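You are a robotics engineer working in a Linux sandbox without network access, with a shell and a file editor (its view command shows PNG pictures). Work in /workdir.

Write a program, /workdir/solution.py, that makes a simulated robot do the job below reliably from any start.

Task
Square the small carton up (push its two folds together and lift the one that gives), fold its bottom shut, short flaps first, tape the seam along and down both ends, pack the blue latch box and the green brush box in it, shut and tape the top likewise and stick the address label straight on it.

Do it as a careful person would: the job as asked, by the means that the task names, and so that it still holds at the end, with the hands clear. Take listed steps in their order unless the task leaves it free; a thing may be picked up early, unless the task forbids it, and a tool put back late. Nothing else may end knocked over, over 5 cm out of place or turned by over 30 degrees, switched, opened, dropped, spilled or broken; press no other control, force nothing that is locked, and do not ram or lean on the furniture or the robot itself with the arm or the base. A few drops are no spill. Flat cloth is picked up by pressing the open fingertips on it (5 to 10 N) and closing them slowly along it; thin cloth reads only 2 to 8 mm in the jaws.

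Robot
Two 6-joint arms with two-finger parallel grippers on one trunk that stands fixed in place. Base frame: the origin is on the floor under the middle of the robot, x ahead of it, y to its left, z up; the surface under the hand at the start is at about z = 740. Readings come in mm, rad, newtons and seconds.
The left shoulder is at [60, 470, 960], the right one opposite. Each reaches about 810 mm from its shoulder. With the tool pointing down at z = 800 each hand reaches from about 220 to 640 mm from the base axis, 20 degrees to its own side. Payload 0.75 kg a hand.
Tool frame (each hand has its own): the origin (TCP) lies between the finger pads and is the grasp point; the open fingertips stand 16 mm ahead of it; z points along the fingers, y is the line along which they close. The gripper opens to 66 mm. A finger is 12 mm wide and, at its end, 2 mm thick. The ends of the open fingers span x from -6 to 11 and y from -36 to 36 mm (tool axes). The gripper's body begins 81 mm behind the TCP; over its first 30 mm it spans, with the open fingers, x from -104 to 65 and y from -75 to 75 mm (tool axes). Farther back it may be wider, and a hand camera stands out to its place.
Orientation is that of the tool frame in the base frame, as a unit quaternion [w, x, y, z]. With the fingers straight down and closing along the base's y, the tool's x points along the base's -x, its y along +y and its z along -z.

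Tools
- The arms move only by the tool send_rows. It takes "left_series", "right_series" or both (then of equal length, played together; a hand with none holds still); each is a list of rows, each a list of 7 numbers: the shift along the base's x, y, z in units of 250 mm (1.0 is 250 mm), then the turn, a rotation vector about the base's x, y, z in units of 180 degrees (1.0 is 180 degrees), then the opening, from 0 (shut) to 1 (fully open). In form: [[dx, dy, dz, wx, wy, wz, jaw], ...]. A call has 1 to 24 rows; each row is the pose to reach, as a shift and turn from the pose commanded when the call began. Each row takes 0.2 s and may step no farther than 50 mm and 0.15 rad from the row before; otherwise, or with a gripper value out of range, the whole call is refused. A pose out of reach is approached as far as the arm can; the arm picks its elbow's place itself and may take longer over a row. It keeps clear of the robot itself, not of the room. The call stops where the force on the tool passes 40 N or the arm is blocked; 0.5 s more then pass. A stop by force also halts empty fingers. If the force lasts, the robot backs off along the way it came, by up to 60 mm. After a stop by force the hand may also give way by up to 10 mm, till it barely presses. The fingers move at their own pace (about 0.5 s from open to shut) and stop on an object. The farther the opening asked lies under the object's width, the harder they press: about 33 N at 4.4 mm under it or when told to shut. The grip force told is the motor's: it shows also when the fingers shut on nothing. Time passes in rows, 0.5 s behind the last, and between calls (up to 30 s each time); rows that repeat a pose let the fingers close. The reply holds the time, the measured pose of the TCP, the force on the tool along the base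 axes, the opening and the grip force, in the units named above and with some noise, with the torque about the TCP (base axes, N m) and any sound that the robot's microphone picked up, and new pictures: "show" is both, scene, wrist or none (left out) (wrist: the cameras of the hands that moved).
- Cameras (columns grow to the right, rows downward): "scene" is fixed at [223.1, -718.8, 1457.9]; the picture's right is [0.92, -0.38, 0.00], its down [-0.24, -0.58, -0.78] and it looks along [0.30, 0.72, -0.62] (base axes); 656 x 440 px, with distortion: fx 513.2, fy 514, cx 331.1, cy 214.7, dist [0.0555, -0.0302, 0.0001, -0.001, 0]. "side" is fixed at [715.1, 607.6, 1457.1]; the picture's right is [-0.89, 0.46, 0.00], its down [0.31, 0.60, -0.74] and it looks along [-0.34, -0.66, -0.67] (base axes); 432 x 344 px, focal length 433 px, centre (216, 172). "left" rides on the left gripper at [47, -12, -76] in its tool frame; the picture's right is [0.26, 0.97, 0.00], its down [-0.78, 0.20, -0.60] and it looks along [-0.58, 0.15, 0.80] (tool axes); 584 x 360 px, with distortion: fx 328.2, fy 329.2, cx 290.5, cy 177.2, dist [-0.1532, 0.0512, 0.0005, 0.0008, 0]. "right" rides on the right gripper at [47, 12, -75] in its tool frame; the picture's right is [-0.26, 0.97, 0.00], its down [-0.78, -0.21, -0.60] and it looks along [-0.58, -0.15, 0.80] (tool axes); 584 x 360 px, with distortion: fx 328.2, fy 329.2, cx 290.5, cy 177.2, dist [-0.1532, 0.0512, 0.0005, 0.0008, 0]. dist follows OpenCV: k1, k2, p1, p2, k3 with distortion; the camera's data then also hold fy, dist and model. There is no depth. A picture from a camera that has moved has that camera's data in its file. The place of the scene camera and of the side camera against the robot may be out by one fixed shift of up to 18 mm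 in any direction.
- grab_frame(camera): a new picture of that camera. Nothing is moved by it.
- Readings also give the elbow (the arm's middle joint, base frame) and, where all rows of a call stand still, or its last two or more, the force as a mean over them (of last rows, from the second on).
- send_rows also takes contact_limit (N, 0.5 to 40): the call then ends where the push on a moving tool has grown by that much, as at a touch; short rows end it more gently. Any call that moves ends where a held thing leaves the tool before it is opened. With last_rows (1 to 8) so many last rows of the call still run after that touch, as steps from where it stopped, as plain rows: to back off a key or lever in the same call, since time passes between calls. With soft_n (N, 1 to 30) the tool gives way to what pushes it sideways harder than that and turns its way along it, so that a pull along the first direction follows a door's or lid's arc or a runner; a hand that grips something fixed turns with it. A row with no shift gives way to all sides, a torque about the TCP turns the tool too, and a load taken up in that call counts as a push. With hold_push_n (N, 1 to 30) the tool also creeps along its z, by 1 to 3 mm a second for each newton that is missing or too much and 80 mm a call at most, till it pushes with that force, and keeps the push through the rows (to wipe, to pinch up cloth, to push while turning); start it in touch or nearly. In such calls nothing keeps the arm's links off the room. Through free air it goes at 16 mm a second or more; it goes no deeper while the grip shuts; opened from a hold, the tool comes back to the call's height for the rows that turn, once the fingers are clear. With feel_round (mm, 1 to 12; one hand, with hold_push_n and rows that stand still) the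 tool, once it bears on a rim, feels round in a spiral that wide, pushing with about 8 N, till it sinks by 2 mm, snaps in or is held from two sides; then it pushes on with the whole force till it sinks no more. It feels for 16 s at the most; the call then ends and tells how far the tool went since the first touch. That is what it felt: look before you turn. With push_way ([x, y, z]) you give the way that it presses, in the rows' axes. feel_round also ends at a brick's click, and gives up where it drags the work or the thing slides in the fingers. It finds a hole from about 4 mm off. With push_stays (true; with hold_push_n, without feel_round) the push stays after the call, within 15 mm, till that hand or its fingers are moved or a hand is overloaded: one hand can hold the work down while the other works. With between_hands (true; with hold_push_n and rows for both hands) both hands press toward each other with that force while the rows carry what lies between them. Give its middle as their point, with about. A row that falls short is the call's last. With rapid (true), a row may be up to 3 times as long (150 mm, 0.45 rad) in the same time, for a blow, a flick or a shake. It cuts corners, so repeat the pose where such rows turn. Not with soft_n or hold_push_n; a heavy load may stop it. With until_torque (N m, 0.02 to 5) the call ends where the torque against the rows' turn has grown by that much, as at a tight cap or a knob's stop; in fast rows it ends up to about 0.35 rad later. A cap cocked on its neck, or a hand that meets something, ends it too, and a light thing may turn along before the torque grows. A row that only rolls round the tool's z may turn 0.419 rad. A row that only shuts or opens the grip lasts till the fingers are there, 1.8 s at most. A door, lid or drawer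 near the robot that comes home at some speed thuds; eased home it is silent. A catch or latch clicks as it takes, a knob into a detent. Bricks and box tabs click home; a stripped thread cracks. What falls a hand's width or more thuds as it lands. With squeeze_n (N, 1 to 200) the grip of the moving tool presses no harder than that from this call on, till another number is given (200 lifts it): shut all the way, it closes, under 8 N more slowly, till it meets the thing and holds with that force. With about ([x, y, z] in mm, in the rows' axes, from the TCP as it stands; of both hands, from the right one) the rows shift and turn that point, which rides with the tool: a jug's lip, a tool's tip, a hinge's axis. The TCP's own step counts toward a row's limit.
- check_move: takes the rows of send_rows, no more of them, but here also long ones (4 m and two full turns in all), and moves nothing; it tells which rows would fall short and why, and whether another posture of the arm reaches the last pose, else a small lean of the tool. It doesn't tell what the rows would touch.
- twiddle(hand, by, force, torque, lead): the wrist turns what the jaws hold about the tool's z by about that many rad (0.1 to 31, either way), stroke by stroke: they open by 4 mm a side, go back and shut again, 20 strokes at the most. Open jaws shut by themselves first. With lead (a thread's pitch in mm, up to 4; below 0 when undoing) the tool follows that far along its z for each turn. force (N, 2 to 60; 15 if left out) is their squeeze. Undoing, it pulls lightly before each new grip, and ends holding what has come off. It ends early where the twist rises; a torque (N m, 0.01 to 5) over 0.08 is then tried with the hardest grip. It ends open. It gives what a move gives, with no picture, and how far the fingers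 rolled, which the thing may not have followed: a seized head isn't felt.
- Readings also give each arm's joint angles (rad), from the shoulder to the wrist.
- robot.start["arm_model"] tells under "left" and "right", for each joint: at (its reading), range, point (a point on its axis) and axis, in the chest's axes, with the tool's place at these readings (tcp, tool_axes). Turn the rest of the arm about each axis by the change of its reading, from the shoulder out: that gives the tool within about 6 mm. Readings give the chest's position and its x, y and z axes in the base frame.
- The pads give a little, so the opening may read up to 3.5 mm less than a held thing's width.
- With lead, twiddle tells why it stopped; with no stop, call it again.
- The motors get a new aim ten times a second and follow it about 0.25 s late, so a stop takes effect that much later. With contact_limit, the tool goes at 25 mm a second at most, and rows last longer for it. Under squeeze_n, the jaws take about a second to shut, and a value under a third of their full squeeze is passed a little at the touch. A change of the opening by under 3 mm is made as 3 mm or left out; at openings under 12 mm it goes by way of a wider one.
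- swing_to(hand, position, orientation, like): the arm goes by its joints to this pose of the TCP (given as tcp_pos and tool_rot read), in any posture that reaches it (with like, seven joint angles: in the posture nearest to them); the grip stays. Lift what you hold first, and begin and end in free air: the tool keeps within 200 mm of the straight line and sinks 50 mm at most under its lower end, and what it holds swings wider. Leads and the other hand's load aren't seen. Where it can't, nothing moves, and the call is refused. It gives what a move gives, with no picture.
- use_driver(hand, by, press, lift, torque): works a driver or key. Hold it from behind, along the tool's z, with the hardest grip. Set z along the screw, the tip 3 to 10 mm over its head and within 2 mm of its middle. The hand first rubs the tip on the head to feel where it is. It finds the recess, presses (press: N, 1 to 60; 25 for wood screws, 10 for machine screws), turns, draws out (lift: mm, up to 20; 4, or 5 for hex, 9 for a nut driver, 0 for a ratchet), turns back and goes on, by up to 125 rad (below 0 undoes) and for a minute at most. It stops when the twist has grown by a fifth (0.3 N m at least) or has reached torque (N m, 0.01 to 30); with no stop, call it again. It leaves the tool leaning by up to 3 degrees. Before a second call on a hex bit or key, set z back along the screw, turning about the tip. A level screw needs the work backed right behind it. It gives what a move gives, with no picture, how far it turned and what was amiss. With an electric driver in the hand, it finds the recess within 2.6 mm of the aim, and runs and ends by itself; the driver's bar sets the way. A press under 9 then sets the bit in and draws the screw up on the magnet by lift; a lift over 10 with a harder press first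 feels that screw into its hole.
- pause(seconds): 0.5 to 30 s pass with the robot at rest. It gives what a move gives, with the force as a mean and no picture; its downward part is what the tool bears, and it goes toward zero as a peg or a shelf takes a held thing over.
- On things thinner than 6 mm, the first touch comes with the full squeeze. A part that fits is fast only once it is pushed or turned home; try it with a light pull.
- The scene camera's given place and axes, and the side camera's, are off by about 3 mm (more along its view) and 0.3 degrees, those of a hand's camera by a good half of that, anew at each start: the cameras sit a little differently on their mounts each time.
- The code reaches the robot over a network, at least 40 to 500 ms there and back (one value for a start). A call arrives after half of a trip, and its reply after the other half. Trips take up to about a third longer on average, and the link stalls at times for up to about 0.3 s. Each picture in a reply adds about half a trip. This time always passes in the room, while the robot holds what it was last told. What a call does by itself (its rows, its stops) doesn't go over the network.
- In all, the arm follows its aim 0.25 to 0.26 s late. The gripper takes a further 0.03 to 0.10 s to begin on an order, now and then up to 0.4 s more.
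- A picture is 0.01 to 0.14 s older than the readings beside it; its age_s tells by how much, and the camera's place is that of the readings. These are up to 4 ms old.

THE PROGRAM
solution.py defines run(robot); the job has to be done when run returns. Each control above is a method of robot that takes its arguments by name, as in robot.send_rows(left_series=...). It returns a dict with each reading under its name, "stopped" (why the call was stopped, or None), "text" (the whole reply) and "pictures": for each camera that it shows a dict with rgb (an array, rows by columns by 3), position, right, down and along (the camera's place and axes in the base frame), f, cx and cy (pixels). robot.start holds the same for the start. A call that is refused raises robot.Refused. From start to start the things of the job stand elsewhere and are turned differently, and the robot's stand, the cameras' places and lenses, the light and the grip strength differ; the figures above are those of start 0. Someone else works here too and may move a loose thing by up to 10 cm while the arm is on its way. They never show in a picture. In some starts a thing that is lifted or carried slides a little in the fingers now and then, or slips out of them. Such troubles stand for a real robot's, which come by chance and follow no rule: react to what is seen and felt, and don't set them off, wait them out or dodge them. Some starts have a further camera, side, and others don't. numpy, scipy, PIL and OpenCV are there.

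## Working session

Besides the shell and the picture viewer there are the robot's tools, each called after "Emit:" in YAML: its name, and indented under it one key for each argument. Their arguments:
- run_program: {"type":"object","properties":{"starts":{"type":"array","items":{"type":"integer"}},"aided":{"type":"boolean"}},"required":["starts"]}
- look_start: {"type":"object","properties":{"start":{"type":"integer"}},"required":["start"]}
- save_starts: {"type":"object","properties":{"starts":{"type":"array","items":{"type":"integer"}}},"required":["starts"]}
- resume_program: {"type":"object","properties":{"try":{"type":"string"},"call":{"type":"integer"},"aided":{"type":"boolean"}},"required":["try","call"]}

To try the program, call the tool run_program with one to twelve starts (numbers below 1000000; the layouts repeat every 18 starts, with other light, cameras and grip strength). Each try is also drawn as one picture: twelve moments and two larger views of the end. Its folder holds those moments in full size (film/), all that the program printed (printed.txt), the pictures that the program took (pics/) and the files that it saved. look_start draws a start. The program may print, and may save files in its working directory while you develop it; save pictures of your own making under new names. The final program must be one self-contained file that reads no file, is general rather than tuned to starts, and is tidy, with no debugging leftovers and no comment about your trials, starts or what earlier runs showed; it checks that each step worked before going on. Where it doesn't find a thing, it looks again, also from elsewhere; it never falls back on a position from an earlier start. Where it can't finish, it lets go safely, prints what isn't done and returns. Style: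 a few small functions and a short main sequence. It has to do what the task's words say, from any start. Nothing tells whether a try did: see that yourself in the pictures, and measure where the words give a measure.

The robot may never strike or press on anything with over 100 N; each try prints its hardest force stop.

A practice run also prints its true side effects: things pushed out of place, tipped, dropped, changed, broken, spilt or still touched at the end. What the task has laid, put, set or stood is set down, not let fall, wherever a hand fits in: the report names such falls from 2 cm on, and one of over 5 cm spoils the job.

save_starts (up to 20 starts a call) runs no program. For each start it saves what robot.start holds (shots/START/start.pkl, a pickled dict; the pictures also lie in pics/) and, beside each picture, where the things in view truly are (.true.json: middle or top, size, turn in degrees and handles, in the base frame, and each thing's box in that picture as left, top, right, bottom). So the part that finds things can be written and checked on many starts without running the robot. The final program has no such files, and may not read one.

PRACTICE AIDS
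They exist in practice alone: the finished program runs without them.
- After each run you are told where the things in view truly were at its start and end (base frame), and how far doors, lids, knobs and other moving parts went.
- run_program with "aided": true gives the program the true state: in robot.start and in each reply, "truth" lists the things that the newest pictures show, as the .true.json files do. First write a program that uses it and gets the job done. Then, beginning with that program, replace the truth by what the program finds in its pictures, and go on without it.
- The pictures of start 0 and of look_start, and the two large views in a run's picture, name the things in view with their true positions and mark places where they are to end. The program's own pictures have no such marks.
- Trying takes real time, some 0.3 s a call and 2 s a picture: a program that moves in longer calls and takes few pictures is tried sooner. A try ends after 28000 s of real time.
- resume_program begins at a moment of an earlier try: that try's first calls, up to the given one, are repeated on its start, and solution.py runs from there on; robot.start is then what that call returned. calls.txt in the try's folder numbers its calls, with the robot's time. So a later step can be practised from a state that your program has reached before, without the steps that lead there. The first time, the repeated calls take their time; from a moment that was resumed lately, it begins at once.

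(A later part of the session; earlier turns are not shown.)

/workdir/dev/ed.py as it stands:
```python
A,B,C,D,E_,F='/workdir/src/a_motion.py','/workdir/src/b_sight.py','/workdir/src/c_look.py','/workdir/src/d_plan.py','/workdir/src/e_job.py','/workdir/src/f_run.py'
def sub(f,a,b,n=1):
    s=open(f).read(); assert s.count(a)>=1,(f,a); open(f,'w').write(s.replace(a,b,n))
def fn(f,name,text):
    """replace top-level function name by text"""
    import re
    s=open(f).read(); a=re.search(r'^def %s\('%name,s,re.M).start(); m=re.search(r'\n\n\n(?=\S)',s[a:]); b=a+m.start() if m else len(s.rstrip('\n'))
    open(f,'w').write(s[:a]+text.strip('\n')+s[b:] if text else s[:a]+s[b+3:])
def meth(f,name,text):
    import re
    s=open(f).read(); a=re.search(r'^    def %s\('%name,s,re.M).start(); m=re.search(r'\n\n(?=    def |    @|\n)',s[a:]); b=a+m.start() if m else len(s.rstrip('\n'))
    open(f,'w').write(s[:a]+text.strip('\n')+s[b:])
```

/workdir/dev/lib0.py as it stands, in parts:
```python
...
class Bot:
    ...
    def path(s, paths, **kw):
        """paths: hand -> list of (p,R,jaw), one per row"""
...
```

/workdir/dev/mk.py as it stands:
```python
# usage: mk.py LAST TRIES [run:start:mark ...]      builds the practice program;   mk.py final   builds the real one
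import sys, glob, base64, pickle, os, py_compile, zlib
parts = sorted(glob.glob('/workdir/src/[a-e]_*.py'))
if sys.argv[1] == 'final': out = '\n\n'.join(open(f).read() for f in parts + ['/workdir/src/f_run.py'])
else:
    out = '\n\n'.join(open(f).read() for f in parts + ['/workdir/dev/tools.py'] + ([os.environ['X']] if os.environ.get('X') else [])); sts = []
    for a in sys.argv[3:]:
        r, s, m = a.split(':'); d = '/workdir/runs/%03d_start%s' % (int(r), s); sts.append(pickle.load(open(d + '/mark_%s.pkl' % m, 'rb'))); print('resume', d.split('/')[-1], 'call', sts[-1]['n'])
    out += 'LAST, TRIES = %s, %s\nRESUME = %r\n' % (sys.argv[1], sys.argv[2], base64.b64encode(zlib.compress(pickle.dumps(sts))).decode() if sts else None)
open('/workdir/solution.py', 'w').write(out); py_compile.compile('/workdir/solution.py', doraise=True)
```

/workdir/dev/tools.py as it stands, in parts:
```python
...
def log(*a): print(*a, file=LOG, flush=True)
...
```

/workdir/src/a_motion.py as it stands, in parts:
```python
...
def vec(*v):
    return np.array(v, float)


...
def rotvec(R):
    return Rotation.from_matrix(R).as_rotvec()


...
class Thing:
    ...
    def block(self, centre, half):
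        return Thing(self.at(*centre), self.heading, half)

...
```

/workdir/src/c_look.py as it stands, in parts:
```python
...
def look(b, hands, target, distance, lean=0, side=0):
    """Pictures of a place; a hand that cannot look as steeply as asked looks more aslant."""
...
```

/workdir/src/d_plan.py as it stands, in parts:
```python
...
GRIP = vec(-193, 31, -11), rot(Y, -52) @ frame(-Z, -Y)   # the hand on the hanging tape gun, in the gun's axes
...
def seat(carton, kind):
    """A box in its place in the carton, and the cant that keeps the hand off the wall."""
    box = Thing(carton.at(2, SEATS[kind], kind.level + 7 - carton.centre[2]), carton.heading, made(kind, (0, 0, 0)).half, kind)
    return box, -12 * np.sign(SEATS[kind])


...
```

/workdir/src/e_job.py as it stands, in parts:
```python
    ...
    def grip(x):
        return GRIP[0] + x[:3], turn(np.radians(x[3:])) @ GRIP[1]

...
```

```bash
cd /workdir && cat dev/fake.py; cat dev/all.sh
```

```text
"""A perfect robot for dry runs."""
import sys, os, pickle, importlib.util, numpy as np
from scipy.spatial.transform import Rotation
sys.path.insert(0, '/workdir/dev'); os.chdir('/workdir/tmp')
from layouts import layout
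spec = importlib.util.spec_from_file_location('sol', '/workdir/solution.py'); S = importlib.util.module_from_spec(spec); spec.loader.exec_module(S); S.DRY = True
import traceback; JOBLINE = open('/workdir/solution.py').read().split('def take_box')[0].count('\n')
def links(h, q):
    s = -S.SIDE[h]; e = S.SHOULDER[h] + S.rz(s * q[0]) @ S.ry(q[1]) @ S.vec(60, 0, 300); p, R = S.forward(h, q); w = p - 200 * R[:, 2]
    return np.linspace(e, w, 8)
class Fake:
    class Refused(Exception): pass
    def __init__(s, n, truth=None, verbose=False):
        s.start = pickle.load(open('/workdir/shots/%d/start.pkl' % n, 'rb')); s.t = s.n = 0; s.verbose = verbose; s.W = {}; s.tag = ''; s.extra = None
        s.truth = list((truth or layout(n)).values()); s.told, s.q, s.jaw = {}, {}, {}
        for h in S.HANDS:
            a = S.Arm(h, s.start); s.told[h], s.q[h], s.jaw[h] = a.told, a.q - S.droop(h, a.q), 1.
        s.start = dict(s.start, truth=s.truth)
    def reply(s):
        r = dict(time_s=s.t, stopped=None, text='', pictures={}, truth=s.truth)
        for h in S.HANDS:
            q = s.q[h] + S.droop(h, s.q[h]); p, R = S.forward(h, q); x, y, z, w = Rotation.from_matrix(R).as_quat()
            r.update({h + '_tcp_pos': list(p), h + '_tool_rot': [w, x, y, z], h + '_joint angles': list(np.insert(q, 2, 0)), h + '_finger_gap': 66 * s.jaw[h], h + '_contact_force': [0, 0, 0], h + '_wrist_torque': [0, 0, 0]})
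        return r
    def warn(s, key, v):
        if v > 0: key = s.tag + ':' + [f.name + str(f.lineno) for f in traceback.extract_stack() if 'solution' in f.filename and f.lineno > JOBLINE and f.name not in ('f', 'g', 'roll', '<lambda>')][-1] + ':' + key; s.W[key] = max(s.W.get(key, 0), round(float(v)))
    def send_rows(s, left_series=None, right_series=None, **k):
        s.n += 1; ser = {h: r for h, r in (('left', left_series), ('right', right_series)) if r}; base = dict(s.told)
        n = len(next(iter(ser.values()))); assert n <= 24
        for i in range(n):
            for h, rows in ser.items():
                r = np.array(rows[i]); p, R = base[h][0] + 250 * r[:3], S.turn(r[3:6] * np.pi) @ base[h][1]; assert 0 <= r[6] <= 1
                assert np.linalg.norm(p - s.told[h][0]) <= 50.01 and np.linalg.norm(S.rotvec(R @ s.told[h][1].T)) <= .1501
                q = S.inverse(h, (p, R), s.q[h]); s.warn(h[0] + 'jump', np.degrees(np.abs(q - s.q[h]).max()) - 28)
                s.told[h], s.q[h], s.jaw[h] = (p, R), q, r[6]
                s.warn(h[0] + 'reach', np.linalg.norm(p - S.HAND * R[:, 2] - S.SHOULDER[h]) - 601)
                for j in range(6): s.warn('%sq%d' % (h[0], j + 1), np.degrees(max(S.LOW[j] - q[j], q[j] - S.HIGH[j])) + 1)
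                s.warn(h[0] + 'sing', 8 - np.degrees(q[4]))
            P = {h: S.hull(S.forward(h, s.q[h] + S.droop(h, s.q[h])), 66 * s.jaw[h]) for h in S.HANDS}; L = {h: links(h, s.q[h]) for h in S.HANDS}
            D = lambda a, b: np.linalg.norm(a[:, None] - b[None], axis=2).min()
            s.warn('hands', 18 - D(P['left'], P['right'])); s.warn('links', 50 - min(D(P['left'], L['right']), D(L['left'], P['right']), D(L['left'], L['right']) - 30))
            for h in ser: s.warn(h[0] + 'plinth', 8 - S.PLINTH.distance(P[h])); s.warn(h[0] + 'table', 748 - P[h][16:, 2].min())
            if s.extra: s.extra(s, P, ser)
        s.t += .2 * n + .9
        if s.verbose: print('#%d' % s.n, s.tag, *['%s%s' % (h[0], np.degrees(s.q[h]).round().astype(int)) for h in ser])
        return s.reply()
    def grab_frame(s, camera): s.n += 1; return dict(text='', pictures={}, truth=s.truth)
    def pause(s, seconds): s.n += 1; s.t += seconds; return s.reply()
from scene import scene
S.check = lambda *a: None; S.snap = lambda b, h: None; S.match = S.recognise = lambda v, g: (g, True); S.agreement = lambda *a: (1, 999)
S.is_packed = lambda b, k: True; S.tape_shows = lambda *a: True
_reply = Fake.reply
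Fake.reply = lambda s: dict(_reply(s), text='heard: rip' + (', snap' if s.n % 3 == 0 else ''))
def extra(s, P, ser):
    b = S.B0
    for h in ser:
        pose = S.forward(h, s.q[h] + S.droop(h, s.q[h])); L = pose[0] + b.arm[h].load @ pose[1].T; pts = np.vstack([P[h], L])
        for k, t in b.things.items():
            if k in ('carton', 'plinth', 'label') or k == 'tape gun' and s.tag in ('6', '13') or k == 'feeder' and s.tag == '14' and b.arm[h].pose[0][2] < 850 and t.distance(b.arm[h].pose[0]) < 40: continue
            s.warn(h[0] + ' ' + k, 5 - t.distance(pts if k not in ('blue box', 'green box', 'tape gun') or s.tag not in {'blue box': ('1', '10', '11'), 'green box': ('1', '10', '11'), 'tape gun': ('6', '13')}[k] else np.vstack([P[h][16:], L])))
if __name__ == '__main__':
    spy = S.spy
    for n in map(int, sys.argv[1].split(',')):
        f = Fake(n, verbose=len(sys.argv) > 2); f.extra = extra
        S.JOB = (('find', lambda b: (scene(S, b, n), b.home(*S.HANDS))),) + S.JOB[1:]; S.RESUME = None
        S.HOLD=3; S.run(f); S.spy = lambda: None; b = S.B0
        print(n, '%d s, %d calls' % (f.t, f.n), 'W', b.work.place, 'P', b.packing.place[:2], ' '.join('%s=%d' % kv for kv in f.W.items()))
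cd /workdir; timeout 560 python3 dev/fake.py $1 > tmp/d1.txt 2>&1 & timeout 560 python3 dev/fake.py $2 > tmp/d2.txt 2>&1; wait; cat tmp/d1.txt tmp/d2.txt
```

```bash
cd /workdir && python3 - <<'E'
import sys; sys.path.insert(0,'/workdir/dev')
from ed import *
sub('/workdir/dev/fake.py',"S.is_packed = lambda b, k: True; S.tape_shows = lambda *a: True",
"""S.tape_shows = lambda *a: True; S.fit = lambda v, c, shape, guess, *a: guess
def packed(b, k):
    S.look(b, ['left'], S.seat(b.found['carton'], k)[0].centre, 330); packed.n += 1
    box = S.seat(b.found['carton'], k)[0]; return box.block((-12 * (packed.n % 2), 0, 0), box.half)
packed.n = 0; S.packed = packed
_roll = S.roll
def roll(b, c, way, *a, **k):
    r = _roll(b, c, way, *a, **k); return S.vec(max(way[-1][0], 126) if way[-1][1] < 0 else way[-1][0], 9 if 0 < way[-1][0] < 122 else way[-1][1] - 10)
S.roll = roll""")
E
cat > dev/x_gun.py <<'E'
_hold_gun = hold_gun
def hold_gun(b, grip):
    _hold_gun(b, grip)
    if grip is not GRIP and not DRY: log('   GAUGE tcp', grip[0], 'rot', -np.degrees(rotvec(grip[1] @ GRIP[1].T)))
E
X=dev/x_gun.py python3 dev/mk.py 15 3 && bash dev/all.sh 1,7,10 6,14,2
```

```text
1 1200 s, 415 calls W [ 370. -115.  137.] P [340. -55.] 2:raise_fold1325:ltable=0 2:raise_fold1327:ltable=1 6:take_gun1489:rq6=1 6:take_gun1490:rq6=1 6:take_gun1492:rq6=1 6:take_gun1493:rq6=1 6:take_gun1494:rq6=1 6:take_gun1499:rq6=1 6:take_gun1500:rq6=1 6:gauge_gun1517:rq6=2 6:put_back1533:rreach=4 6:put_back1533:rq6=2 6:put_back1534:rq6=1 6:put_back1536:rq6=1 6:put_back1537:rq6=1 6:put_back1539:rq6=1 6:is_taped1632:rq6=1 11:set_box1210:lreach=4 13:take_gun1489:rq6=1 13:take_gun1490:rq6=1 13:take_gun1492:rq6=1 13:take_gun1493:rq6=1 13:take_gun1494:rq6=1 13:take_gun1499:rq6=1 13:take_gun1500:rq6=1 13:gauge_gun1517:rq6=2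 13:put_back1533:rq6=2 13:put_back1534:rq6=1 13:put_back1536:rq6=1 13:put_back1537:rq6=1 13:put_back1539:rq6=1 13:is_taped1632:rq6=1 14:peel_label1706:l feeder=0
7 1169 s, 402 calls W [ 330. -145.  144.] P [310. -75.] 2:raise_fold1325:l feeder=6 2:raise_fold1327:l feeder=7 2:raise_fold1329:l feeder=5 3:stand_up1381:rplinth=4 3:stand_up1382:rplinth=4 3:stand_up1386:rplinth=1 5:fold_short_flaps1457:lreach=4 5:fold_long_flaps1464:lreach=4 6:tape1645:lreach=2 8:turn_over1680:lq4=1 8:turn_over1680:lq6=1 10:set_box1210:lreach=4 10:set_box1218:lreach=0 10:pack1276:lreach=0 14:peel_label1706:l feeder=2 14:stick_label1738:lplinth=2
10 1198 s, 407 calls W [ 370. -115.  137.] P [330. -25.] 2:raise_fold1325:ltable=1 2:raise_fold1327:ltable=1 6:gauge_gun1517:rreach=4 6:put_back1533:rreach=4 13:gauge_gun1517:rreach=4 13:put_back1533:rreach=4 14:peel_label1706:l feeder=4
6 1222 s, 418 calls W [ 370. -115.  137.] P [360. -35.] 6:put_back1533:rreach=4 14:peel_label1706:l feeder=4
14 1175 s, 403 calls W [ 370. -115.  137.] P [360. -35.] 6:put_back1533:rreach=4 14:peel_label1706:l feeder=6
2 1174 s, 400 calls W [ 320. -115.  144.] P [320. -55.] 3:stand_up1381:rplinth=2 6:put_back1533:rreach=4 6:put_back1533:rq5=1 8:turn_over1680:lq4=1 8:turn_over1680:lq6=1 10:set_box1210:lreach=2 13:hold_down1563:lplinth=2 14:peel_label1706:r feeder=8 14:stick_label1744:lreach=4 14:stick_label1745:lreach=4
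```

Emit:
run_program:
  starts: [55,56,57,60,61,63,64,68]
  aided: true

```text
start 55: the program ran to its end; ended at 2045 s after 691 calls; force stops 3, the hardest at 40 N; side effects: none; picture: runs/055_start55/film.png
truly, at the start (base frame, mm): blue latch box middle [360.0, 152.0, 760.0], turned 55.0 degrees; small carton inside top [399.0, -62.0, 818.0], turned -119.0 degrees; green brush box middle [539.0, 93.0, 756.0], turned 82.0 degrees; address label middle [484.0, 229.0, 815.0], turned -72.0 degrees; small carton back bottom flap middle [288.0, -172.0, 751.0], turned to 0.0 degrees (shut 90.0, open 0.0); small carton back wall middle [366.0, -215.0, 751.0], turned to 178.0 degrees (shut 90.0, open 0.0); small carton right bottom flap middle [275.0, -205.0, 744.0], turned to -0.0 degrees (shut 90.0, open 0.0); small carton left bottom flap middle [381.0, -12.0, 748.0], turned to 0.0 degrees (shut 90.0, open 0.0); small carton right wall middle [349.0, -246.0, 744.0], turned to 2.0 degrees (shut 90.0, open 0.0); small carton front bottom flap middle [361.0, -41.0, 742.0], turned to 0.0 degrees (shut 90.0, open 0.0); label feeder middle [509.0, 237.0, 777.0], turned -72.0 degrees; small carton left wall middle [455.0, -53.0, 748.0], turned to 2.0 degrees (shut 90.0, open 0.0); small carton back top flap middle [444.0, -258.0, 751.0], turned to 0.0 degrees (shut 90.0, open 0.0); small carton right top flap middle [423.0, -287.0, 744.0], turned to -0.0 degrees (shut 90.0, open 0.0); small carton front top flap middle [516.0, -127.0, 742.0], turned to 0.0 degrees (shut 90.0, open 0.0); small carton left top flap middle [530.0, -94.0, 748.0], turned to 0.0 degrees (shut 90.0, open 0.0)
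truly, at the end (base frame, mm): small carton middle [324.0, -162.0, 792.0], turned 134.0 degrees; blue latch box middle [399.0, -81.0, 767.0], turned 44.0 degrees; small carton inside top [378.0, -109.0, 748.0], turned 134.0 degrees; green brush box middle [354.0, -131.0, 763.0], turned -128.0 degrees; address label middle [484.0, 229.0, 815.0], turned -72.0 degrees; small carton front top flap middle [344.0, -143.0, 868.0], turned to 48.3 degrees (shut 90.0, open 0.0); small carton left top flap middle [427.0, -160.0, 835.0], turned to 96.1 degrees (shut 90.0, open 0.0); small carton left wall middle [455.0, -186.0, 792.0], turned to 87.5 degrees (shut 90.0, open 0.0); label feeder middle [509.0, 237.0, 777.0], turned -72.0 degrees; yellow tape gun middle [465.0, -524.0, 769.0], turned -4.0 degrees; small carton back top flap middle [409.0, -70.0, 870.0], turned to 46.1 degrees (shut 90.0, open 0.0); small carton left bottom flap middle [427.0, -160.0, 745.0], turned to 89.7 degrees (shut 90.0, open 0.0); small carton front bottom flap middle [351.0, -136.0, 742.0], turned to 90.0 degrees (shut 90.0, open 0.0); small carton right top flap middle [325.0, -53.0, 835.0], turned to 96.0 degrees (shut 90.0, open 0.0); small carton back wall middle [429.0, -50.0, 792.0], turned to 92.5 degrees (shut 90.0, open 0.0); small carton right wall middle [298.0, -27.0, 792.0], turned to 87.5 degrees (shut 90.0, open 0.0)
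truly, parts that move: small carton back bottom flap turns from 90 (shut) to 0 (open) degrees: 0 at the start, -68.3 to 90.5 on the way, 90 at the end; small carton back wall turns from 90 (shut) to 0 (open) degrees: 178 at the start, 45 to 178 on the way, 92.5 at the end; small carton right bottom flap turns from 90 (shut) to 0 (open) degrees: -0 at the start, -4.3 to 160.9 on the way, 89.7 at the end; small carton left bottom flap turns from 90 (shut) to 0 (open) degrees: 0 at the start, -0.1 to 163.3 on the way, 89.7 at the end; small carton right wall turns from 90 (shut) to 0 (open) degrees: 2 at the start, 2 to 135 on the way, 87.5 at the end; small carton front bottom flap turns from 90 (shut) to 0 (open) degrees: 0 at the start, -67.2 to 90.5 on the way, 90 at the end; small carton left wall turns from 90 (shut) to 0 (open) degrees: 2 at the start, 2 to 135 on the way, 87.5 at the end; small carton back top flap turns from 90 (shut) to 0 (open) degrees: 0 at the start, -66.8 to 83.8 on the way, 46.1 at the end

start 56: the program ran to its end; ended at 1002 s after 339 calls; force stops 0; side effects: none; picture: runs/055_start56/film.png
truly, at the start (base frame, mm): small carton middle [437.0, -281.0, 742.0], turned -90.0 degrees; blue latch box middle [279.0, -82.0, 760.0], turned -36.0 degrees; small carton inside top [393.0, -281.0, 818.0], turned -90.0 degrees; green brush box middle [351.0, 115.0, 756.0], turned 119.0 degrees; address label middle [537.0, -43.0, 815.0], turned -59.0 degrees; small carton back bottom flap middle [349.0, -431.0, 751.0], turned to 0.0 degrees (shut 90.0, open 0.0); label feeder middle [559.0, -30.0, 777.0], turned -59.0 degrees; small carton right bottom flap middle [353.0, -466.0, 744.0], turned to -0.0 degrees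 (shut 90.0, open 0.0); small carton front bottom flap middle [349.0, -281.0, 742.0], turned to 0.0 degrees (shut 90.0, open 0.0); small carton back wall middle [438.0, -431.0, 751.0], turned to 178.0 degrees (shut 90.0, open 0.0); small carton left bottom flap middle [352.0, -246.0, 748.0], turned to 0.0 degrees (shut 90.0, open 0.0); small carton right wall middle [438.0, -466.0, 744.0], turned to 2.0 degrees (shut 90.0, open 0.0); small carton left wall middle [437.0, -246.0, 748.0], turned to 2.0 degrees (shut 90.0, open 0.0); small carton back top flap middle [527.0, -430.0, 751.0], turned to 0.0 degrees (shut 90.0, open 0.0); small carton right top flap middle [523.0, -465.0, 744.0], turned to -0.0 degrees (shut 90.0, open 0.0); small carton front top flap middle [526.0, -280.0, 742.0], turned to 0.0 degrees (shut 90.0, open 0.0)
truly, at the end (base frame, mm): small carton middle [373.0, -55.0, 866.0], turned 143.0 degrees; blue latch box middle [483.0, 126.0, 760.0], turned -30.0 degrees; small carton inside top [327.0, -116.0, 911.0], turned 143.0 degrees; green brush box middle [390.0, 171.0, 756.0], turned 89.0 degrees; address label middle [537.0, -43.0, 815.0], turned -59.0 degrees; small carton back bottom flap middle [293.0, -149.0, 942.0], turned to 50.0 degrees (shut 90.0, open 0.0); small carton left bottom flap middle [384.0, -157.0, 909.0], turned to 96.6 degrees (shut 90.0, open 0.0); small carton back wall middle [275.0, -173.0, 866.0], turned to 92.6 degrees (shut 90.0, open 0.0); small carton left wall middle [413.0, -182.0, 866.0], turned to 87.4 degrees (shut 90.0, open 0.0); small carton front bottom flap middle [355.0, -78.0, 942.0], turned to 50.0 degrees (shut 90.0, open 0.0); small carton back top flap middle [275.0, -172.0, 778.0], turned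 to 1.3 degrees (shut 90.0, open 0.0); small carton left top flap middle [413.0, -182.0, 782.0], turned to 0.0 degrees (shut 90.0, open 0.0); small carton front top flap middle [373.0, -55.0, 778.0], turned to 0.5 degrees (shut 90.0, open 0.0)
truly, parts that move: small carton back bottom flap turns from 90 (shut) to 0 (open) degrees: 0 at the start, -68.4 to 90.4 on the way, 50 at the end; small carton right bottom flap turns from 90 (shut) to 0 (open) degrees: -0 at the start, -4.9 to 162.4 on the way, 93.6 at the end; small carton front bottom flap turns from 90 (shut) to 0 (open) degrees: 0 at the start, -67.2 to 90.5 on the way, 50 at the end; small carton back wall turns from 90 (shut) to 0 (open) degrees: 178 at the start, 45 to 178 on the way, 92.6 at the end; small carton left bottom flap turns from 90 (shut) to 0 (open) degrees: 0 at the start, 0 to 165.6 on the way, 96.6 at the end; small carton right wall turns from 90 (shut) to 0 (open) degrees: 2 at the start, 2 to 135 on the way, 87.4 at the end; small carton left wall turns from 90 (shut) to 0 (open) degrees: 2 at the start, 2 to 135 on the way, 87.4 at the end; small carton back top flap turns from 90 (shut) to 0 (open) degrees: 0 at the start, -1.4 to 1.3 on the way, 1.3 at the end
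solution.py:1812: UserWarning: Optimal rotation is not uniquely or poorly defined for the given sets of vectors.
  R = Rotation.align_vectors(P - P.mean(0), A - A.mean(0))[0].as_matrix()

start 57: the program ran to its end; ended at 860 s after 326 calls; force stops 0; side effects: none; picture: runs/055_start57/film.png
truly, at the start (base frame, mm): small carton middle [392.0, -154.0, 742.0], turned -72.0 degrees; blue latch box middle [308.0, 186.0, 760.0], turned 28.0 degrees; small carton inside top [350.0, -168.0, 818.0], turned -72.0 degrees; green brush box middle [290.0, 360.0, 756.0], turned -15.0 degrees; address label middle [469.0, 243.0, 815.0], turned -83.0 degrees; small carton left bottom flap middle [301.0, -148.0, 748.0], turned to 0.0 degrees (shut 90.0, open 0.0); small carton left wall middle [381.0, -121.0, 748.0], turned to 2.0 degrees (shut 90.0, open 0.0); small carton front bottom flap middle [308.0, -182.0, 742.0], turned to 0.0 degrees (shut 90.0, open 0.0); small carton left top flap middle [462.0, -94.0, 748.0], turned to 0.0 degrees (shut 90.0, open 0.0); small carton front top flap middle [477.0, -126.0, 742.0], turned to 0.0 degrees (shut 90.0, open 0.0); small carton back bottom flap middle [355.0, -324.0, 751.0], turned to 0.0 degrees (shut 90.0, open 0.0); small carton back wall middle [440.0, -296.0, 751.0], turned to 178.0 degrees (shut 90.0, open 0.0); label feeder middle [495.0, 246.0, 777.0], turned -83.0 degrees; small carton right bottom flap middle [370.0, -356.0, 744.0], turned to -0.0 degrees (shut 90.0, open 0.0); small carton back top flap middle [524.0, -268.0, 751.0], turned to 0.0 degrees (shut 90.0, open 0.0); small carton right wall middle [451.0, -330.0, 744.0], turned to 2.0 degrees (shut 90.0, open 0.0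)
truly, at the end (base frame, mm): small carton middle [423.0, -62.0, 866.0], turned 136.0 degrees; blue latch box middle [312.0, 226.0, 760.0], turned 29.0 degrees; small carton inside top [370.0, -117.0, 911.0], turned 136.0 degrees; green brush box middle [290.0, 360.0, 756.0], turned -15.0 degrees; address label middle [469.0, 243.0, 815.0], turned -83.0 degrees; small carton back bottom flap middle [333.0, -149.0, 942.0], turned to 49.1 degrees (shut 90.0, open 0.0); small carton back wall middle [313.0, -170.0, 866.0], turned to 91.6 degrees (shut 90.0, open 0.0); small carton left bottom flap middle [422.0, -167.0, 910.0], turned to 95.4 degrees (shut 90.0, open 0.0); small carton left wall middle [448.0, -194.0, 866.0], turned to 88.4 degrees (shut 90.0, open 0.0); small carton back top flap middle [314.0, -169.0, 778.0], turned to 1.9 degrees (shut 90.0, open 0.0); small carton front bottom flap middle [403.0, -82.0, 943.0], turned to 47.9 degrees (shut 90.0, open 0.0); small carton right bottom flap middle [314.0, -65.0, 911.0], turned to 93.4 degrees (shut 90.0, open 0.0); label feeder middle [495.0, 246.0, 777.0], turned -83.0 degrees; small carton left top flap middle [448.0, -194.0, 782.0], turned to -0.0 degrees (shut 90.0, open 0.0); yellow tape gun middle [468.0, -500.0, 769.0], turned 4.0 degrees; small carton right wall middle [288.0, -38.0, 866.0], turned to 88.4 degrees (shut 90.0, open 0.0)
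truly, parts that move: small carton left bottom flap turns from 90 (shut) to 0 (open) degrees: 0 at the start, 0 to 164.9 on the way, 95.4 at the end; small carton left wall turns from 90 (shut) to 0 (open) degrees: 2 at the start, 2 to 135 on the way, 88.4 at the end; small carton front bottom flap turns from 90 (shut) to 0 (open) degrees: 0 at the start, -66.8 to 88.8 on the way, 47.9 at the end; small carton left top flap turns from 90 (shut) to 0 (open) degrees: 0 at the start, 0 to 0 on the way, -0 at the end; small carton front top flap turns from 90 (shut) to 0 (open) degrees: 0 at the start, -2 to 2.4 on the way, -1 at the end; small carton back bottom flap turns from 90 (shut) to 0 (open) degrees: 0 at the start, -67.7 to 90.4 on the way, 49.1 at the end; small carton back wall turns from 90 (shut) to 0 (open) degrees: 178 at the start, 45 to 178 on the way, 91.6 at the end; small carton right bottom flap turns from 90 (shut) to 0 (open) degrees: -0 at the start, -4.4 to 162.1 on the way, 93.4 at the end

start 60: the program ran to its end; ended at 999 s after 381 calls; force stops 0; side effects: none; picture: runs/055_start60/film.png
truly, at the start (base frame, mm): small carton middle [375.0, -117.0, 742.0], turned -64.0 degrees; blue latch box middle [442.0, 82.0, 760.0], turned -79.0 degrees; small carton inside top [334.0, -136.0, 818.0], turned -64.0 degrees; green brush box middle [310.0, 111.0, 756.0], turned 170.0 degrees; address label middle [581.0, 147.0, 815.0], turned -83.0 degrees; small carton left bottom flap middle [283.0, -122.0, 748.0], turned to 0.0 degrees (shut 90.0, open 0.0); small carton front bottom flap middle [295.0, -155.0, 742.0], turned to 0.0 degrees (shut 90.0, open 0.0); small carton left wall middle [359.0, -85.0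, 748.0], turned to 2.0 degrees (shut 90.0, open 0.0); small carton left top flap middle [436.0, -48.0, 748.0], turned to 0.0 degrees (shut 90.0, open 0.0); small carton back bottom flap middle [360.0, -290.0, 751.0], turned to 0.0 degrees (shut 90.0, open 0.0); small carton back wall middle [440.0, -251.0, 751.0], turned to 178.0 degrees (shut 90.0, open 0.0); small carton front top flap middle [454.0, -78.0, 742.0], turned to 0.0 degrees (shut 90.0, open 0.0); small carton right bottom flap middle [379.0, -320.0, 744.0], turned to -0.0 degrees (shut 90.0, open 0.0); small carton right wall middle [456.0, -283.0, 744.0], turned to 2.0 degrees (shut 90.0, open 0.0); label feeder middle [607.0, 150.0, 777.0], turned -83.0 degrees; small carton back top flap middle [520.0, -212.0, 751.0], turned to 0.0 degrees (shut 90.0, open 0.0)
truly, at the end (base frame, mm): small carton middle [432.0, -55.0, 866.0], turned 136.0 degrees; blue latch box middle [451.0, 215.0, 760.0], turned -60.0 degrees; small carton inside top [378.0, -109.0, 911.0], turned 136.0 degrees; green brush box middle [345.0, 212.0, 756.0], turned 150.0 degrees; address label middle [581.0, 147.0, 815.0], turned -83.0 degrees; small carton back bottom flap middle [341.0, -140.0, 942.0], turned to 49.4 degrees (shut 90.0, open 0.0); small carton back wall middle [321.0, -161.0, 866.0], turned to 92.1 degrees (shut 90.0, open 0.0); small carton left bottom flap middle [430.0, -158.0, 909.0], turned to 96.5 degrees (shut 90.0, open 0.0); small carton left wall middle [456.0, -186.0, 866.0], turned to 87.9 degrees (shut 90.0, open 0.0); small carton back top flap middle [321.0, -160.0, 778.0], turned to 1.2 degrees (shut 90.0, open 0.0); small carton front bottom flap middle [412.0, -75.0, 942.0], turned to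 49.1 degrees (shut 90.0, open 0.0); small carton right bottom flap middle [323.0, -57.0, 910.0], turned to 95.4 degrees (shut 90.0, open 0.0); small carton left top flap middle [456.0, -186.0, 782.0], turned to 0.0 degrees (shut 90.0, open 0.0); yellow tape gun middle [473.0, -556.0, 769.0], turned 18.0 degrees; small carton right wall middle [296.0, -29.0, 866.0], turned to 87.9 degrees (shut 90.0, open 0.0); small carton right top flap middle [296.0, -29.0, 782.0], turned to 0.0 degrees (shut 90.0, open 0.0)
truly, parts that move: small carton left bottom flap turns from 90 (shut) to 0 (open) degrees: 0 at the start, 0 to 166.1 on the way, 96.5 at the end; small carton front bottom flap turns from 90 (shut) to 0 (open) degrees: 0 at the start, -66.3 to 90.3 on the way, 49.1 at the end; small carton left wall turns from 90 (shut) to 0 (open) degrees: 2 at the start, 2 to 135 on the way, 87.9 at the end; small carton left top flap turns from 90 (shut) to 0 (open) degrees: 0 at the start, 0 to 0 on the way, 0 at the end; small carton back bottom flap turns from 90 (shut) to 0 (open) degrees: 0 at the start, -67.8 to 90.5 on the way, 49.4 at the end; small carton back wall turns from 90 (shut) to 0 (open) degrees: 178 at the start, 45 to 178 on the way, 92.1 at the end; small carton front top flap turns from 90 (shut) to 0 (open) degrees: 0 at the start, 0 to 1.9 on the way, 0.6 at the end; small carton right bottom flap turns from 90 (shut) to 0 (open) degrees: -0 at the start, -5 to 164.7 on the way, 95.4 at the end

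start 61: the program ran to its end; ended at 985 s after 345 calls; force stops 0; side effects: none; picture: runs/055_start61/film.png
truly, at the start (base frame, mm): small carton middle [344.0, -228.0, 742.0], turned -85.0 degrees; blue latch box middle [321.0, -30.0, 760.0], turned 138.0 degrees; small carton inside top [300.0, -232.0, 818.0], turned -85.0 degrees; green brush box middle [317.0, 107.0, 756.0], turned 147.0 degrees; address label middle [446.0, 72.0, 815.0], turned -103.0 degrees; small carton back top flap middle [445.0, -370.0, 751.0], turned to 0.0 degrees (shut 90.0, open 0.0); label feeder middle [472.0, 67.0, 777.0], turned -103.0 degrees; small carton back wall middle [356.0, -377.0, 751.0], turned to 178.0 degrees (shut 90.0, open 0.0); small carton right wall middle [359.0, -413.0, 744.0], turned to 2.0 degrees (shut 90.0, open 0.0); small carton front top flap middle [433.0, -221.0, 742.0], turned to 0.0 degrees (shut 90.0, open 0.0); small carton left top flap middle [426.0, -186.0, 748.0], turned to 0.0 degrees (shut 90.0, open 0.0); carton leaflet middle [714.0, -306.0, 873.0], turned -85.0 degrees; yellow tape gun middle [404.0, -572.0, 769.0], turned 28.0 degrees; small carton left wall middle [341.0, -193.0, 748.0], turned to 2.0 degrees (shut 90.0, open 0.0); small carton back bottom flap middle [268.0, -385.0, 751.0], turned to 0.0 degrees (shut 90.0, open 0.0); small carton right bottom flap middle [274.0, -419.0, 744.0], turned to -0.0 degrees (shut 90.0, open 0.0)
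truly, at the end (base frame, mm): small carton middle [373.0, -76.0, 866.0], turned 144.0 degrees; blue latch box middle [375.0, 169.0, 760.0], turned 150.0 degrees; small carton inside top [328.0, -138.0, 911.0], turned 144.0 degrees; green brush box middle [269.0, 168.0, 756.0], turned 150.0 degrees; address label middle [446.0, 72.0, 815.0], turned -103.0 degrees; small carton back bottom flap middle [299.0, -176.0, 942.0], turned to 49.7 degrees (shut 90.0, open 0.0); small carton back wall middle [282.0, -200.0, 866.0], turned to 91.0 degrees (shut 90.0, open 0.0); small carton left bottom flap middle [388.0, -180.0, 909.0], turned to 96.5 degrees (shut 90.0, open 0.0); small carton left wall middle [418.0, -203.0, 866.0], turned to 89.0 degrees (shut 90.0, open 0.0); small carton front bottom flap middle [356.0, -99.0, 943.0], turned to 48.3 degrees (shut 90.0, open 0.0); small carton back top flap middle [282.0, -199.0, 778.0], turned to 2.1 degrees (shut 90.0, open 0.0); small carton left top flap middle [418.0, -203.0, 782.0], turned to 0.0 degrees (shut 90.0, open 0.0); yellow tape gun middle [416.0, -576.0, 769.0], turned 24.0 degrees; small carton right wall middle [236.0, -73.0, 866.0], turned to 89.0 degrees (shut 90.0, open 0.0); small carton right top flap middle [236.0, -73.0, 782.0], turned to -0.0 degrees (shut 90.0, open 0.0); small carton front top flap middle [373.0, -76.0, 778.0], turned to -0.6 degrees (shut 90.0, open 0.0)
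truly, parts that move: small carton back top flap turns from 90 (shut) to 0 (open) degrees: 0 at the start, -1.2 to 3.3 on the way, 2.1 at the end; small carton back wall turns from 90 (shut) to 0 (open) degrees: 178 at the start, 45 to 178 on the way, 91 at the end; small carton right wall turns from 90 (shut) to 0 (open) degrees: 2 at the start, 2 to 135 on the way, 89 at the end; small carton front top flap turns from 90 (shut) to 0 (open) degrees: 0 at the start, -1.2 to 2 on the way, -0.6 at the end; small carton left top flap turns from 90 (shut) to 0 (open) degrees: 0 at the start, 0 to 0 on the way, 0 at the end; small carton left wall turns from 90 (shut) to 0 (open) degrees: 2 at the start, 2 to 135 on the way, 89 at the end; small carton back bottom flap turns from 90 (shut) to 0 (open) degrees: 0 at the start, -68.3 to 90.5 on the way, 49.7 at the end; small carton right bottom flap turns from 90 (shut) to 0 (open) degrees: -0 at the start, -5.7 to 165.8 on the way, 96.3 at the end

start 63: the program ran to its end; ended at 1541 s after 570 calls; force stops 0; side effects: none; picture: runs/055_start63/film.png
truly, at the start (base frame, mm): small carton middle [545.0, -159.0, 742.0], turned -91.0 degrees; blue latch box middle [340.0, -35.0, 760.0], turned -87.0 degrees; small carton inside top [500.0, -158.0, 818.0], turned -91.0 degrees; green brush box middle [430.0, 59.0, 756.0], turned 145.0 degrees; address label middle [579.0, 115.0, 815.0], turned -65.0 degrees; small carton back bottom flap middle [453.0, -307.0, 751.0], turned to 0.0 degrees (shut 90.0, open 0.0); small carton front bottom flap middle [456.0, -157.0, 742.0], turned to 0.0 degrees (shut 90.0, open 0.0); small carton left bottom flap middle [461.0, -122.0, 748.0], turned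 to 0.0 degrees (shut 90.0, open 0.0); small carton right bottom flap middle [456.0, -342.0, 744.0], turned to -0.0 degrees (shut 90.0, open 0.0); small carton back wall middle [542.0, -309.0, 751.0], turned to 178.0 degrees (shut 90.0, open 0.0); small carton left wall middle [546.0, -124.0, 748.0], turned to 2.0 degrees (shut 90.0, open 0.0); small carton right wall middle [541.0, -344.0, 744.0], turned to 2.0 degrees (shut 90.0, open 0.0); label feeder middle [603.0, 126.0, 777.0], turned -65.0 degrees; small carton left top flap middle [630.0, -125.0, 748.0], turned to 0.0 degrees (shut 90.0, open 0.0); small carton back top flap middle [631.0, -311.0, 751.0], turned to 0.0 degrees (shut 90.0, open 0.0); small carton front top flap middle [634.0, -161.0, 742.0], turned to 0.0 degrees (shut 90.0, open 0.0)
truly, at the end (base frame, mm): small carton middle [318.0, -164.0, 792.0], turned 133.0 degrees; blue latch box middle [395.0, -84.0, 767.0], turned -138.0 degrees; small carton inside top [374.0, -112.0, 748.0], turned 133.0 degrees; green brush box middle [346.0, -135.0, 763.0], turned -138.0 degrees; address label middle [579.0, 115.0, 815.0], turned -65.0 degrees; small carton front top flap middle [339.0, -145.0, 868.0], turned to 49.8 degrees (shut 90.0, open 0.0); small carton left top flap middle [422.0, -165.0, 834.0], turned to 97.1 degrees (shut 90.0, open 0.0); small carton left wall middle [449.0, -192.0, 792.0], turned to 88.0 degrees (shut 90.0, open 0.0); small carton back top flap middle [406.0, -76.0, 868.0], turned to 49.3 degrees (shut 90.0, open 0.0); small carton left bottom flap middle [422.0, -165.0, 745.0], turned to 89.7 degrees (shut 90.0, open 0.0); small carton front bottom flap middle [346.0, -138.0, 742.0], turned to 90.0 degrees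 (shut 90.0, open 0.0); small carton right top flap middle [323.0, -56.0, 836.0], turned to 94.7 degrees (shut 90.0, open 0.0); yellow tape gun middle [494.0, -566.0, 769.0], turned -4.0 degrees; small carton back wall middle [427.0, -56.0, 792.0], turned to 92.0 degrees (shut 90.0, open 0.0); small carton back bottom flap middle [399.0, -82.0, 742.0], turned to 90.0 degrees (shut 90.0, open 0.0)
truly, parts that move: small carton back bottom flap turns from 90 (shut) to 0 (open) degrees: 0 at the start, -68.3 to 90.5 on the way, 90 at the end; small carton front bottom flap turns from 90 (shut) to 0 (open) degrees: 0 at the start, -67.7 to 90.5 on the way, 90 at the end; small carton left bottom flap turns from 90 (shut) to 0 (open) degrees: 0 at the start, 0 to 164.8 on the way, 89.7 at the end; small carton right bottom flap turns from 90 (shut) to 0 (open) degrees: -0 at the start, -4.7 to 163.7 on the way, 89.7 at the end; small carton back wall turns from 90 (shut) to 0 (open) degrees: 178 at the start, 45 to 178 on the way, 92 at the end; small carton left wall turns from 90 (shut) to 0 (open) degrees: 2 at the start, 2 to 135 on the way, 88 at the end; small carton right wall turns from 90 (shut) to 0 (open) degrees: 2 at the start, 2 to 135 on the way, 88 at the end; small carton left top flap turns from 90 (shut) to 0 (open) degrees: 0 at the start, 0 to 165.7 on the way, 97.1 at the end

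start 64: the program ran to its end; ended at 1172 s after 434 calls; force stops 0; side effects: none; picture: runs/055_start64/film.png
truly, at the start (base frame, mm): small carton middle [513.0, -249.0, 742.0], turned -102.0 degrees; blue latch box middle [389.0, -13.0, 760.0], turned -90.0 degrees; small carton inside top [469.0, -239.0, 818.0], turned -102.0 degrees; green brush box middle [334.0, 149.0, 756.0], turned -67.0 degrees; address label middle [535.0, 50.0, 815.0], turned -120.0 degrees; label feeder middle [558.0, 37.0, 777.0], turned -120.0 degrees; small carton back bottom flap middle [394.0, -376.0, 751.0], turned to 0.0 degrees (shut 90.0, open 0.0); small carton front bottom flap middle [426.0, -230.0, 742.0], turned to 0.0 degrees (shut 90.0, open 0.0); small carton left bottom flap middle [437.0, -196.0, 748.0], turned to 0.0 degrees (shut 90.0, open 0.0); small carton right bottom flap middle [390.0, -411.0, 744.0], turned to -0.0 degrees (shut 90.0, open 0.0); small carton back wall middle [481.0, -395.0, 751.0], turned to 178.0 degrees (shut 90.0, open 0.0); small carton left wall middle [520.0, -214.0, 748.0], turned to 2.0 degrees (shut 90.0, open 0.0); small carton right wall middle [473.0, -430.0, 744.0], turned to 2.0 degrees (shut 90.0, open 0.0); small carton back top flap middle [568.0, -414.0, 751.0], turned to 0.0 degrees (shut 90.0, open 0.0); small carton front top flap middle [599.0, -267.0, 742.0], turned to 0.0 degrees (shut 90.0, open 0.0); small carton left top flap middle [603.0, -232.0, 748.0], turned to 0.0 degrees (shut 90.0, open 0.0)
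truly, at the end (base frame, mm): small carton middle [431.0, -58.0, 866.0], turned 135.0 degrees; blue latch box middle [483.0, 155.0, 760.0], turned -90.0 degrees; small carton inside top [377.0, -112.0, 911.0], turned 135.0 degrees; green brush box middle [346.0, 201.0, 756.0], turned -61.0 degrees; address label middle [535.0, 50.0, 815.0], turned -120.0 degrees; small carton back bottom flap middle [340.0, -143.0, 942.0], turned to 49.2 degrees (shut 90.0, open 0.0); small carton back wall middle [319.0, -164.0, 866.0], turned to 91.7 degrees (shut 90.0, open 0.0); small carton left bottom flap middle [428.0, -163.0, 910.0], turned to 95.0 degrees (shut 90.0, open 0.0); small carton left wall middle [454.0, -190.0, 866.0], turned to 88.3 degrees (shut 90.0, open 0.0); small carton back top flap middle [320.0, -163.0, 778.0], turned to 1.1 degrees (shut 90.0, open 0.0); small carton front bottom flap middle [411.0, -79.0, 942.0], turned to 48.5 degrees (shut 90.0, open 0.0); small carton left top flap middle [454.0, -190.0, 782.0], turned to 0.0 degrees (shut 90.0, open 0.0); small carton right bottom flap middle [323.0, -59.0, 912.0], turned to 92.3 degrees (shut 90.0, open 0.0); small carton right wall middle [296.0, -32.0, 866.0], turned to 88.3 degrees (shut 90.0, open 0.0); small carton front top flap middle [431.0, -59.0, 778.0], turned to 0.4 degrees (shut 90.0, open 0.0); small carton right top flap middle [297.0, -32.0, 782.0], turned to 0.0 degrees (shut 90.0, open 0.0)
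truly, parts that move: small carton back bottom flap turns from 90 (shut) to 0 (open) degrees: 0 at the start, -68.2 to 90.4 on the way, 49.2 at the end; small carton front bottom flap turns from 90 (shut) to 0 (open) degrees: 0 at the start, -67.9 to 90.3 on the way, 48.5 at the end; small carton left bottom flap turns from 90 (shut) to 0 (open) degrees: 0 at the start, 0 to 164.5 on the way, 95 at the end; small carton right bottom flap turns from 90 (shut) to 0 (open) degrees: -0 at the start, -3.9 to 161.6 on the way, 92.3 at the end; small carton back wall turns from 90 (shut) to 0 (open) degrees: 178 at the start, 45 to 178 on the way, 91.7 at the end; small carton left wall turns from 90 (shut) to 0 (open) degrees: 2 at the start, 2 to 135 on the way, 88.3 at the end; small carton right wall turns from 90 (shut) to 0 (open) degrees: 2 at the start, 2 to 135 on the way, 88.3 at the end; small carton back top flap turns from 90 (shut) to 0 (open) degrees: 0 at the start, -0.5 to 2.2 on the way, 1.1 at the end

start 68: the program ran to its end; ended at 1011 s after 370 calls; force stops 0; side effects: none; picture: runs/055_start68/film.png
truly, at the start (base frame, mm): small carton middle [407.0, -192.0, 742.0], turned -63.0 degrees; blue latch box middle [315.0, 27.0, 760.0], turned -166.0 degrees; small carton inside top [367.0, -213.0, 818.0], turned -63.0 degrees; green brush box middle [440.0, 23.0, 756.0], turned -16.0 degrees; address label middle [573.0, 47.0, 815.0], turned -113.0 degrees; small carton back wall middle [475.0, -325.0, 751.0], turned to 178.0 degrees (shut 90.0, open 0.0); small carton left wall middle [391.0, -161.0, 748.0], turned to 2.0 degrees (shut 90.0, open 0.0); small carton back bottom flap middle [396.0, -366.0, 751.0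], turned to 0.0 degrees (shut 90.0, open 0.0); small carton front bottom flap middle [328.0, -233.0, 742.0], turned to 0.0 degrees (shut 90.0, open 0.0); small carton left bottom flap middle [315.0, -200.0, 748.0], turned to 0.0 degrees (shut 90.0, open 0.0); small carton right wall middle [492.0, -357.0, 744.0], turned to 2.0 degrees (shut 90.0, open 0.0); small carton back top flap middle [554.0, -285.0, 751.0], turned to 0.0 degrees (shut 90.0, open 0.0); small carton right bottom flap middle [416.0, -396.0, 744.0], turned to -0.0 degrees (shut 90.0, open 0.0); small carton front top flap middle [486.0, -151.0, 742.0], turned to 0.0 degrees (shut 90.0, open 0.0); small carton left top flap middle [466.0, -122.0, 748.0], turned to 0.0 degrees (shut 90.0, open 0.0); small carton right top flap middle [567.0, -318.0, 744.0], turned to -0.0 degrees (shut 90.0, open 0.0)
truly, at the end (base frame, mm): small carton middle [426.0, -57.0, 866.0], turned 137.0 degrees; blue latch box middle [406.0, 202.0, 760.0], turned -150.0 degrees; small carton inside top [373.0, -113.0, 911.0], turned 137.0 degrees; green brush box middle [515.0, 142.0, 756.0], turned -1.0 degrees; address label middle [573.0, 47.0, 815.0], turned -113.0 degrees; small carton back bottom flap middle [336.0, -144.0, 942.0], turned to 49.3 degrees (shut 90.0, open 0.0); small carton back wall middle [317.0, -165.0, 866.0], turned to 92.4 degrees (shut 90.0, open 0.0); small carton left bottom flap middle [426.0, -160.0, 910.0], turned to 95.3 degrees (shut 90.0, open 0.0); small carton left wall middle [453.0, -187.0, 866.0], turned to 87.6 degrees (shut 90.0, open 0.0); small carton back top flap middle [317.0, -165.0, 778.0], turned to 1.0 degrees (shut 90.0, open 0.0); small carton front bottom flap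 middle [406.0, -78.0, 942.0], turned to 49.3 degrees (shut 90.0, open 0.0); small carton right bottom flap middle [316.0, -62.0, 911.0], turned to 93.9 degrees (shut 90.0, open 0.0); small carton left top flap middle [453.0, -187.0, 782.0], turned to 0.0 degrees (shut 90.0, open 0.0); yellow tape gun middle [531.0, -559.0, 769.0], turned 22.0 degrees; small carton front top flap middle [425.0, -57.0, 778.0], turned to 0.1 degrees (shut 90.0, open 0.0)
truly, parts that move: small carton back wall turns from 90 (shut) to 0 (open) degrees: 178 at the start, 45 to 178 on the way, 92.4 at the end; small carton left wall turns from 90 (shut) to 0 (open) degrees: 2 at the start, 2 to 135 on the way, 87.6 at the end; small carton back bottom flap turns from 90 (shut) to 0 (open) degrees: 0 at the start, -67.6 to 90.4 on the way, 49.3 at the end; small carton front bottom flap turns from 90 (shut) to 0 (open) degrees: 0 at the start, -68.5 to 90.3 on the way, 49.3 at the end; small carton left bottom flap turns from 90 (shut) to 0 (open) degrees: 0 at the start, 0 to 163.5 on the way, 95.3 at the end; small carton right wall turns from 90 (shut) to 0 (open) degrees: 2 at the start, 2 to 135 on the way, 87.6 at the end; small carton back top flap turns from 90 (shut) to 0 (open) degrees: 0 at the start, -0.8 to 1 on the way, 1 at the end; small carton right bottom flap turns from 90 (shut) to 0 (open) degrees: -0 at the start, -4.9 to 161.9 on the way, 93.9 at the end
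```

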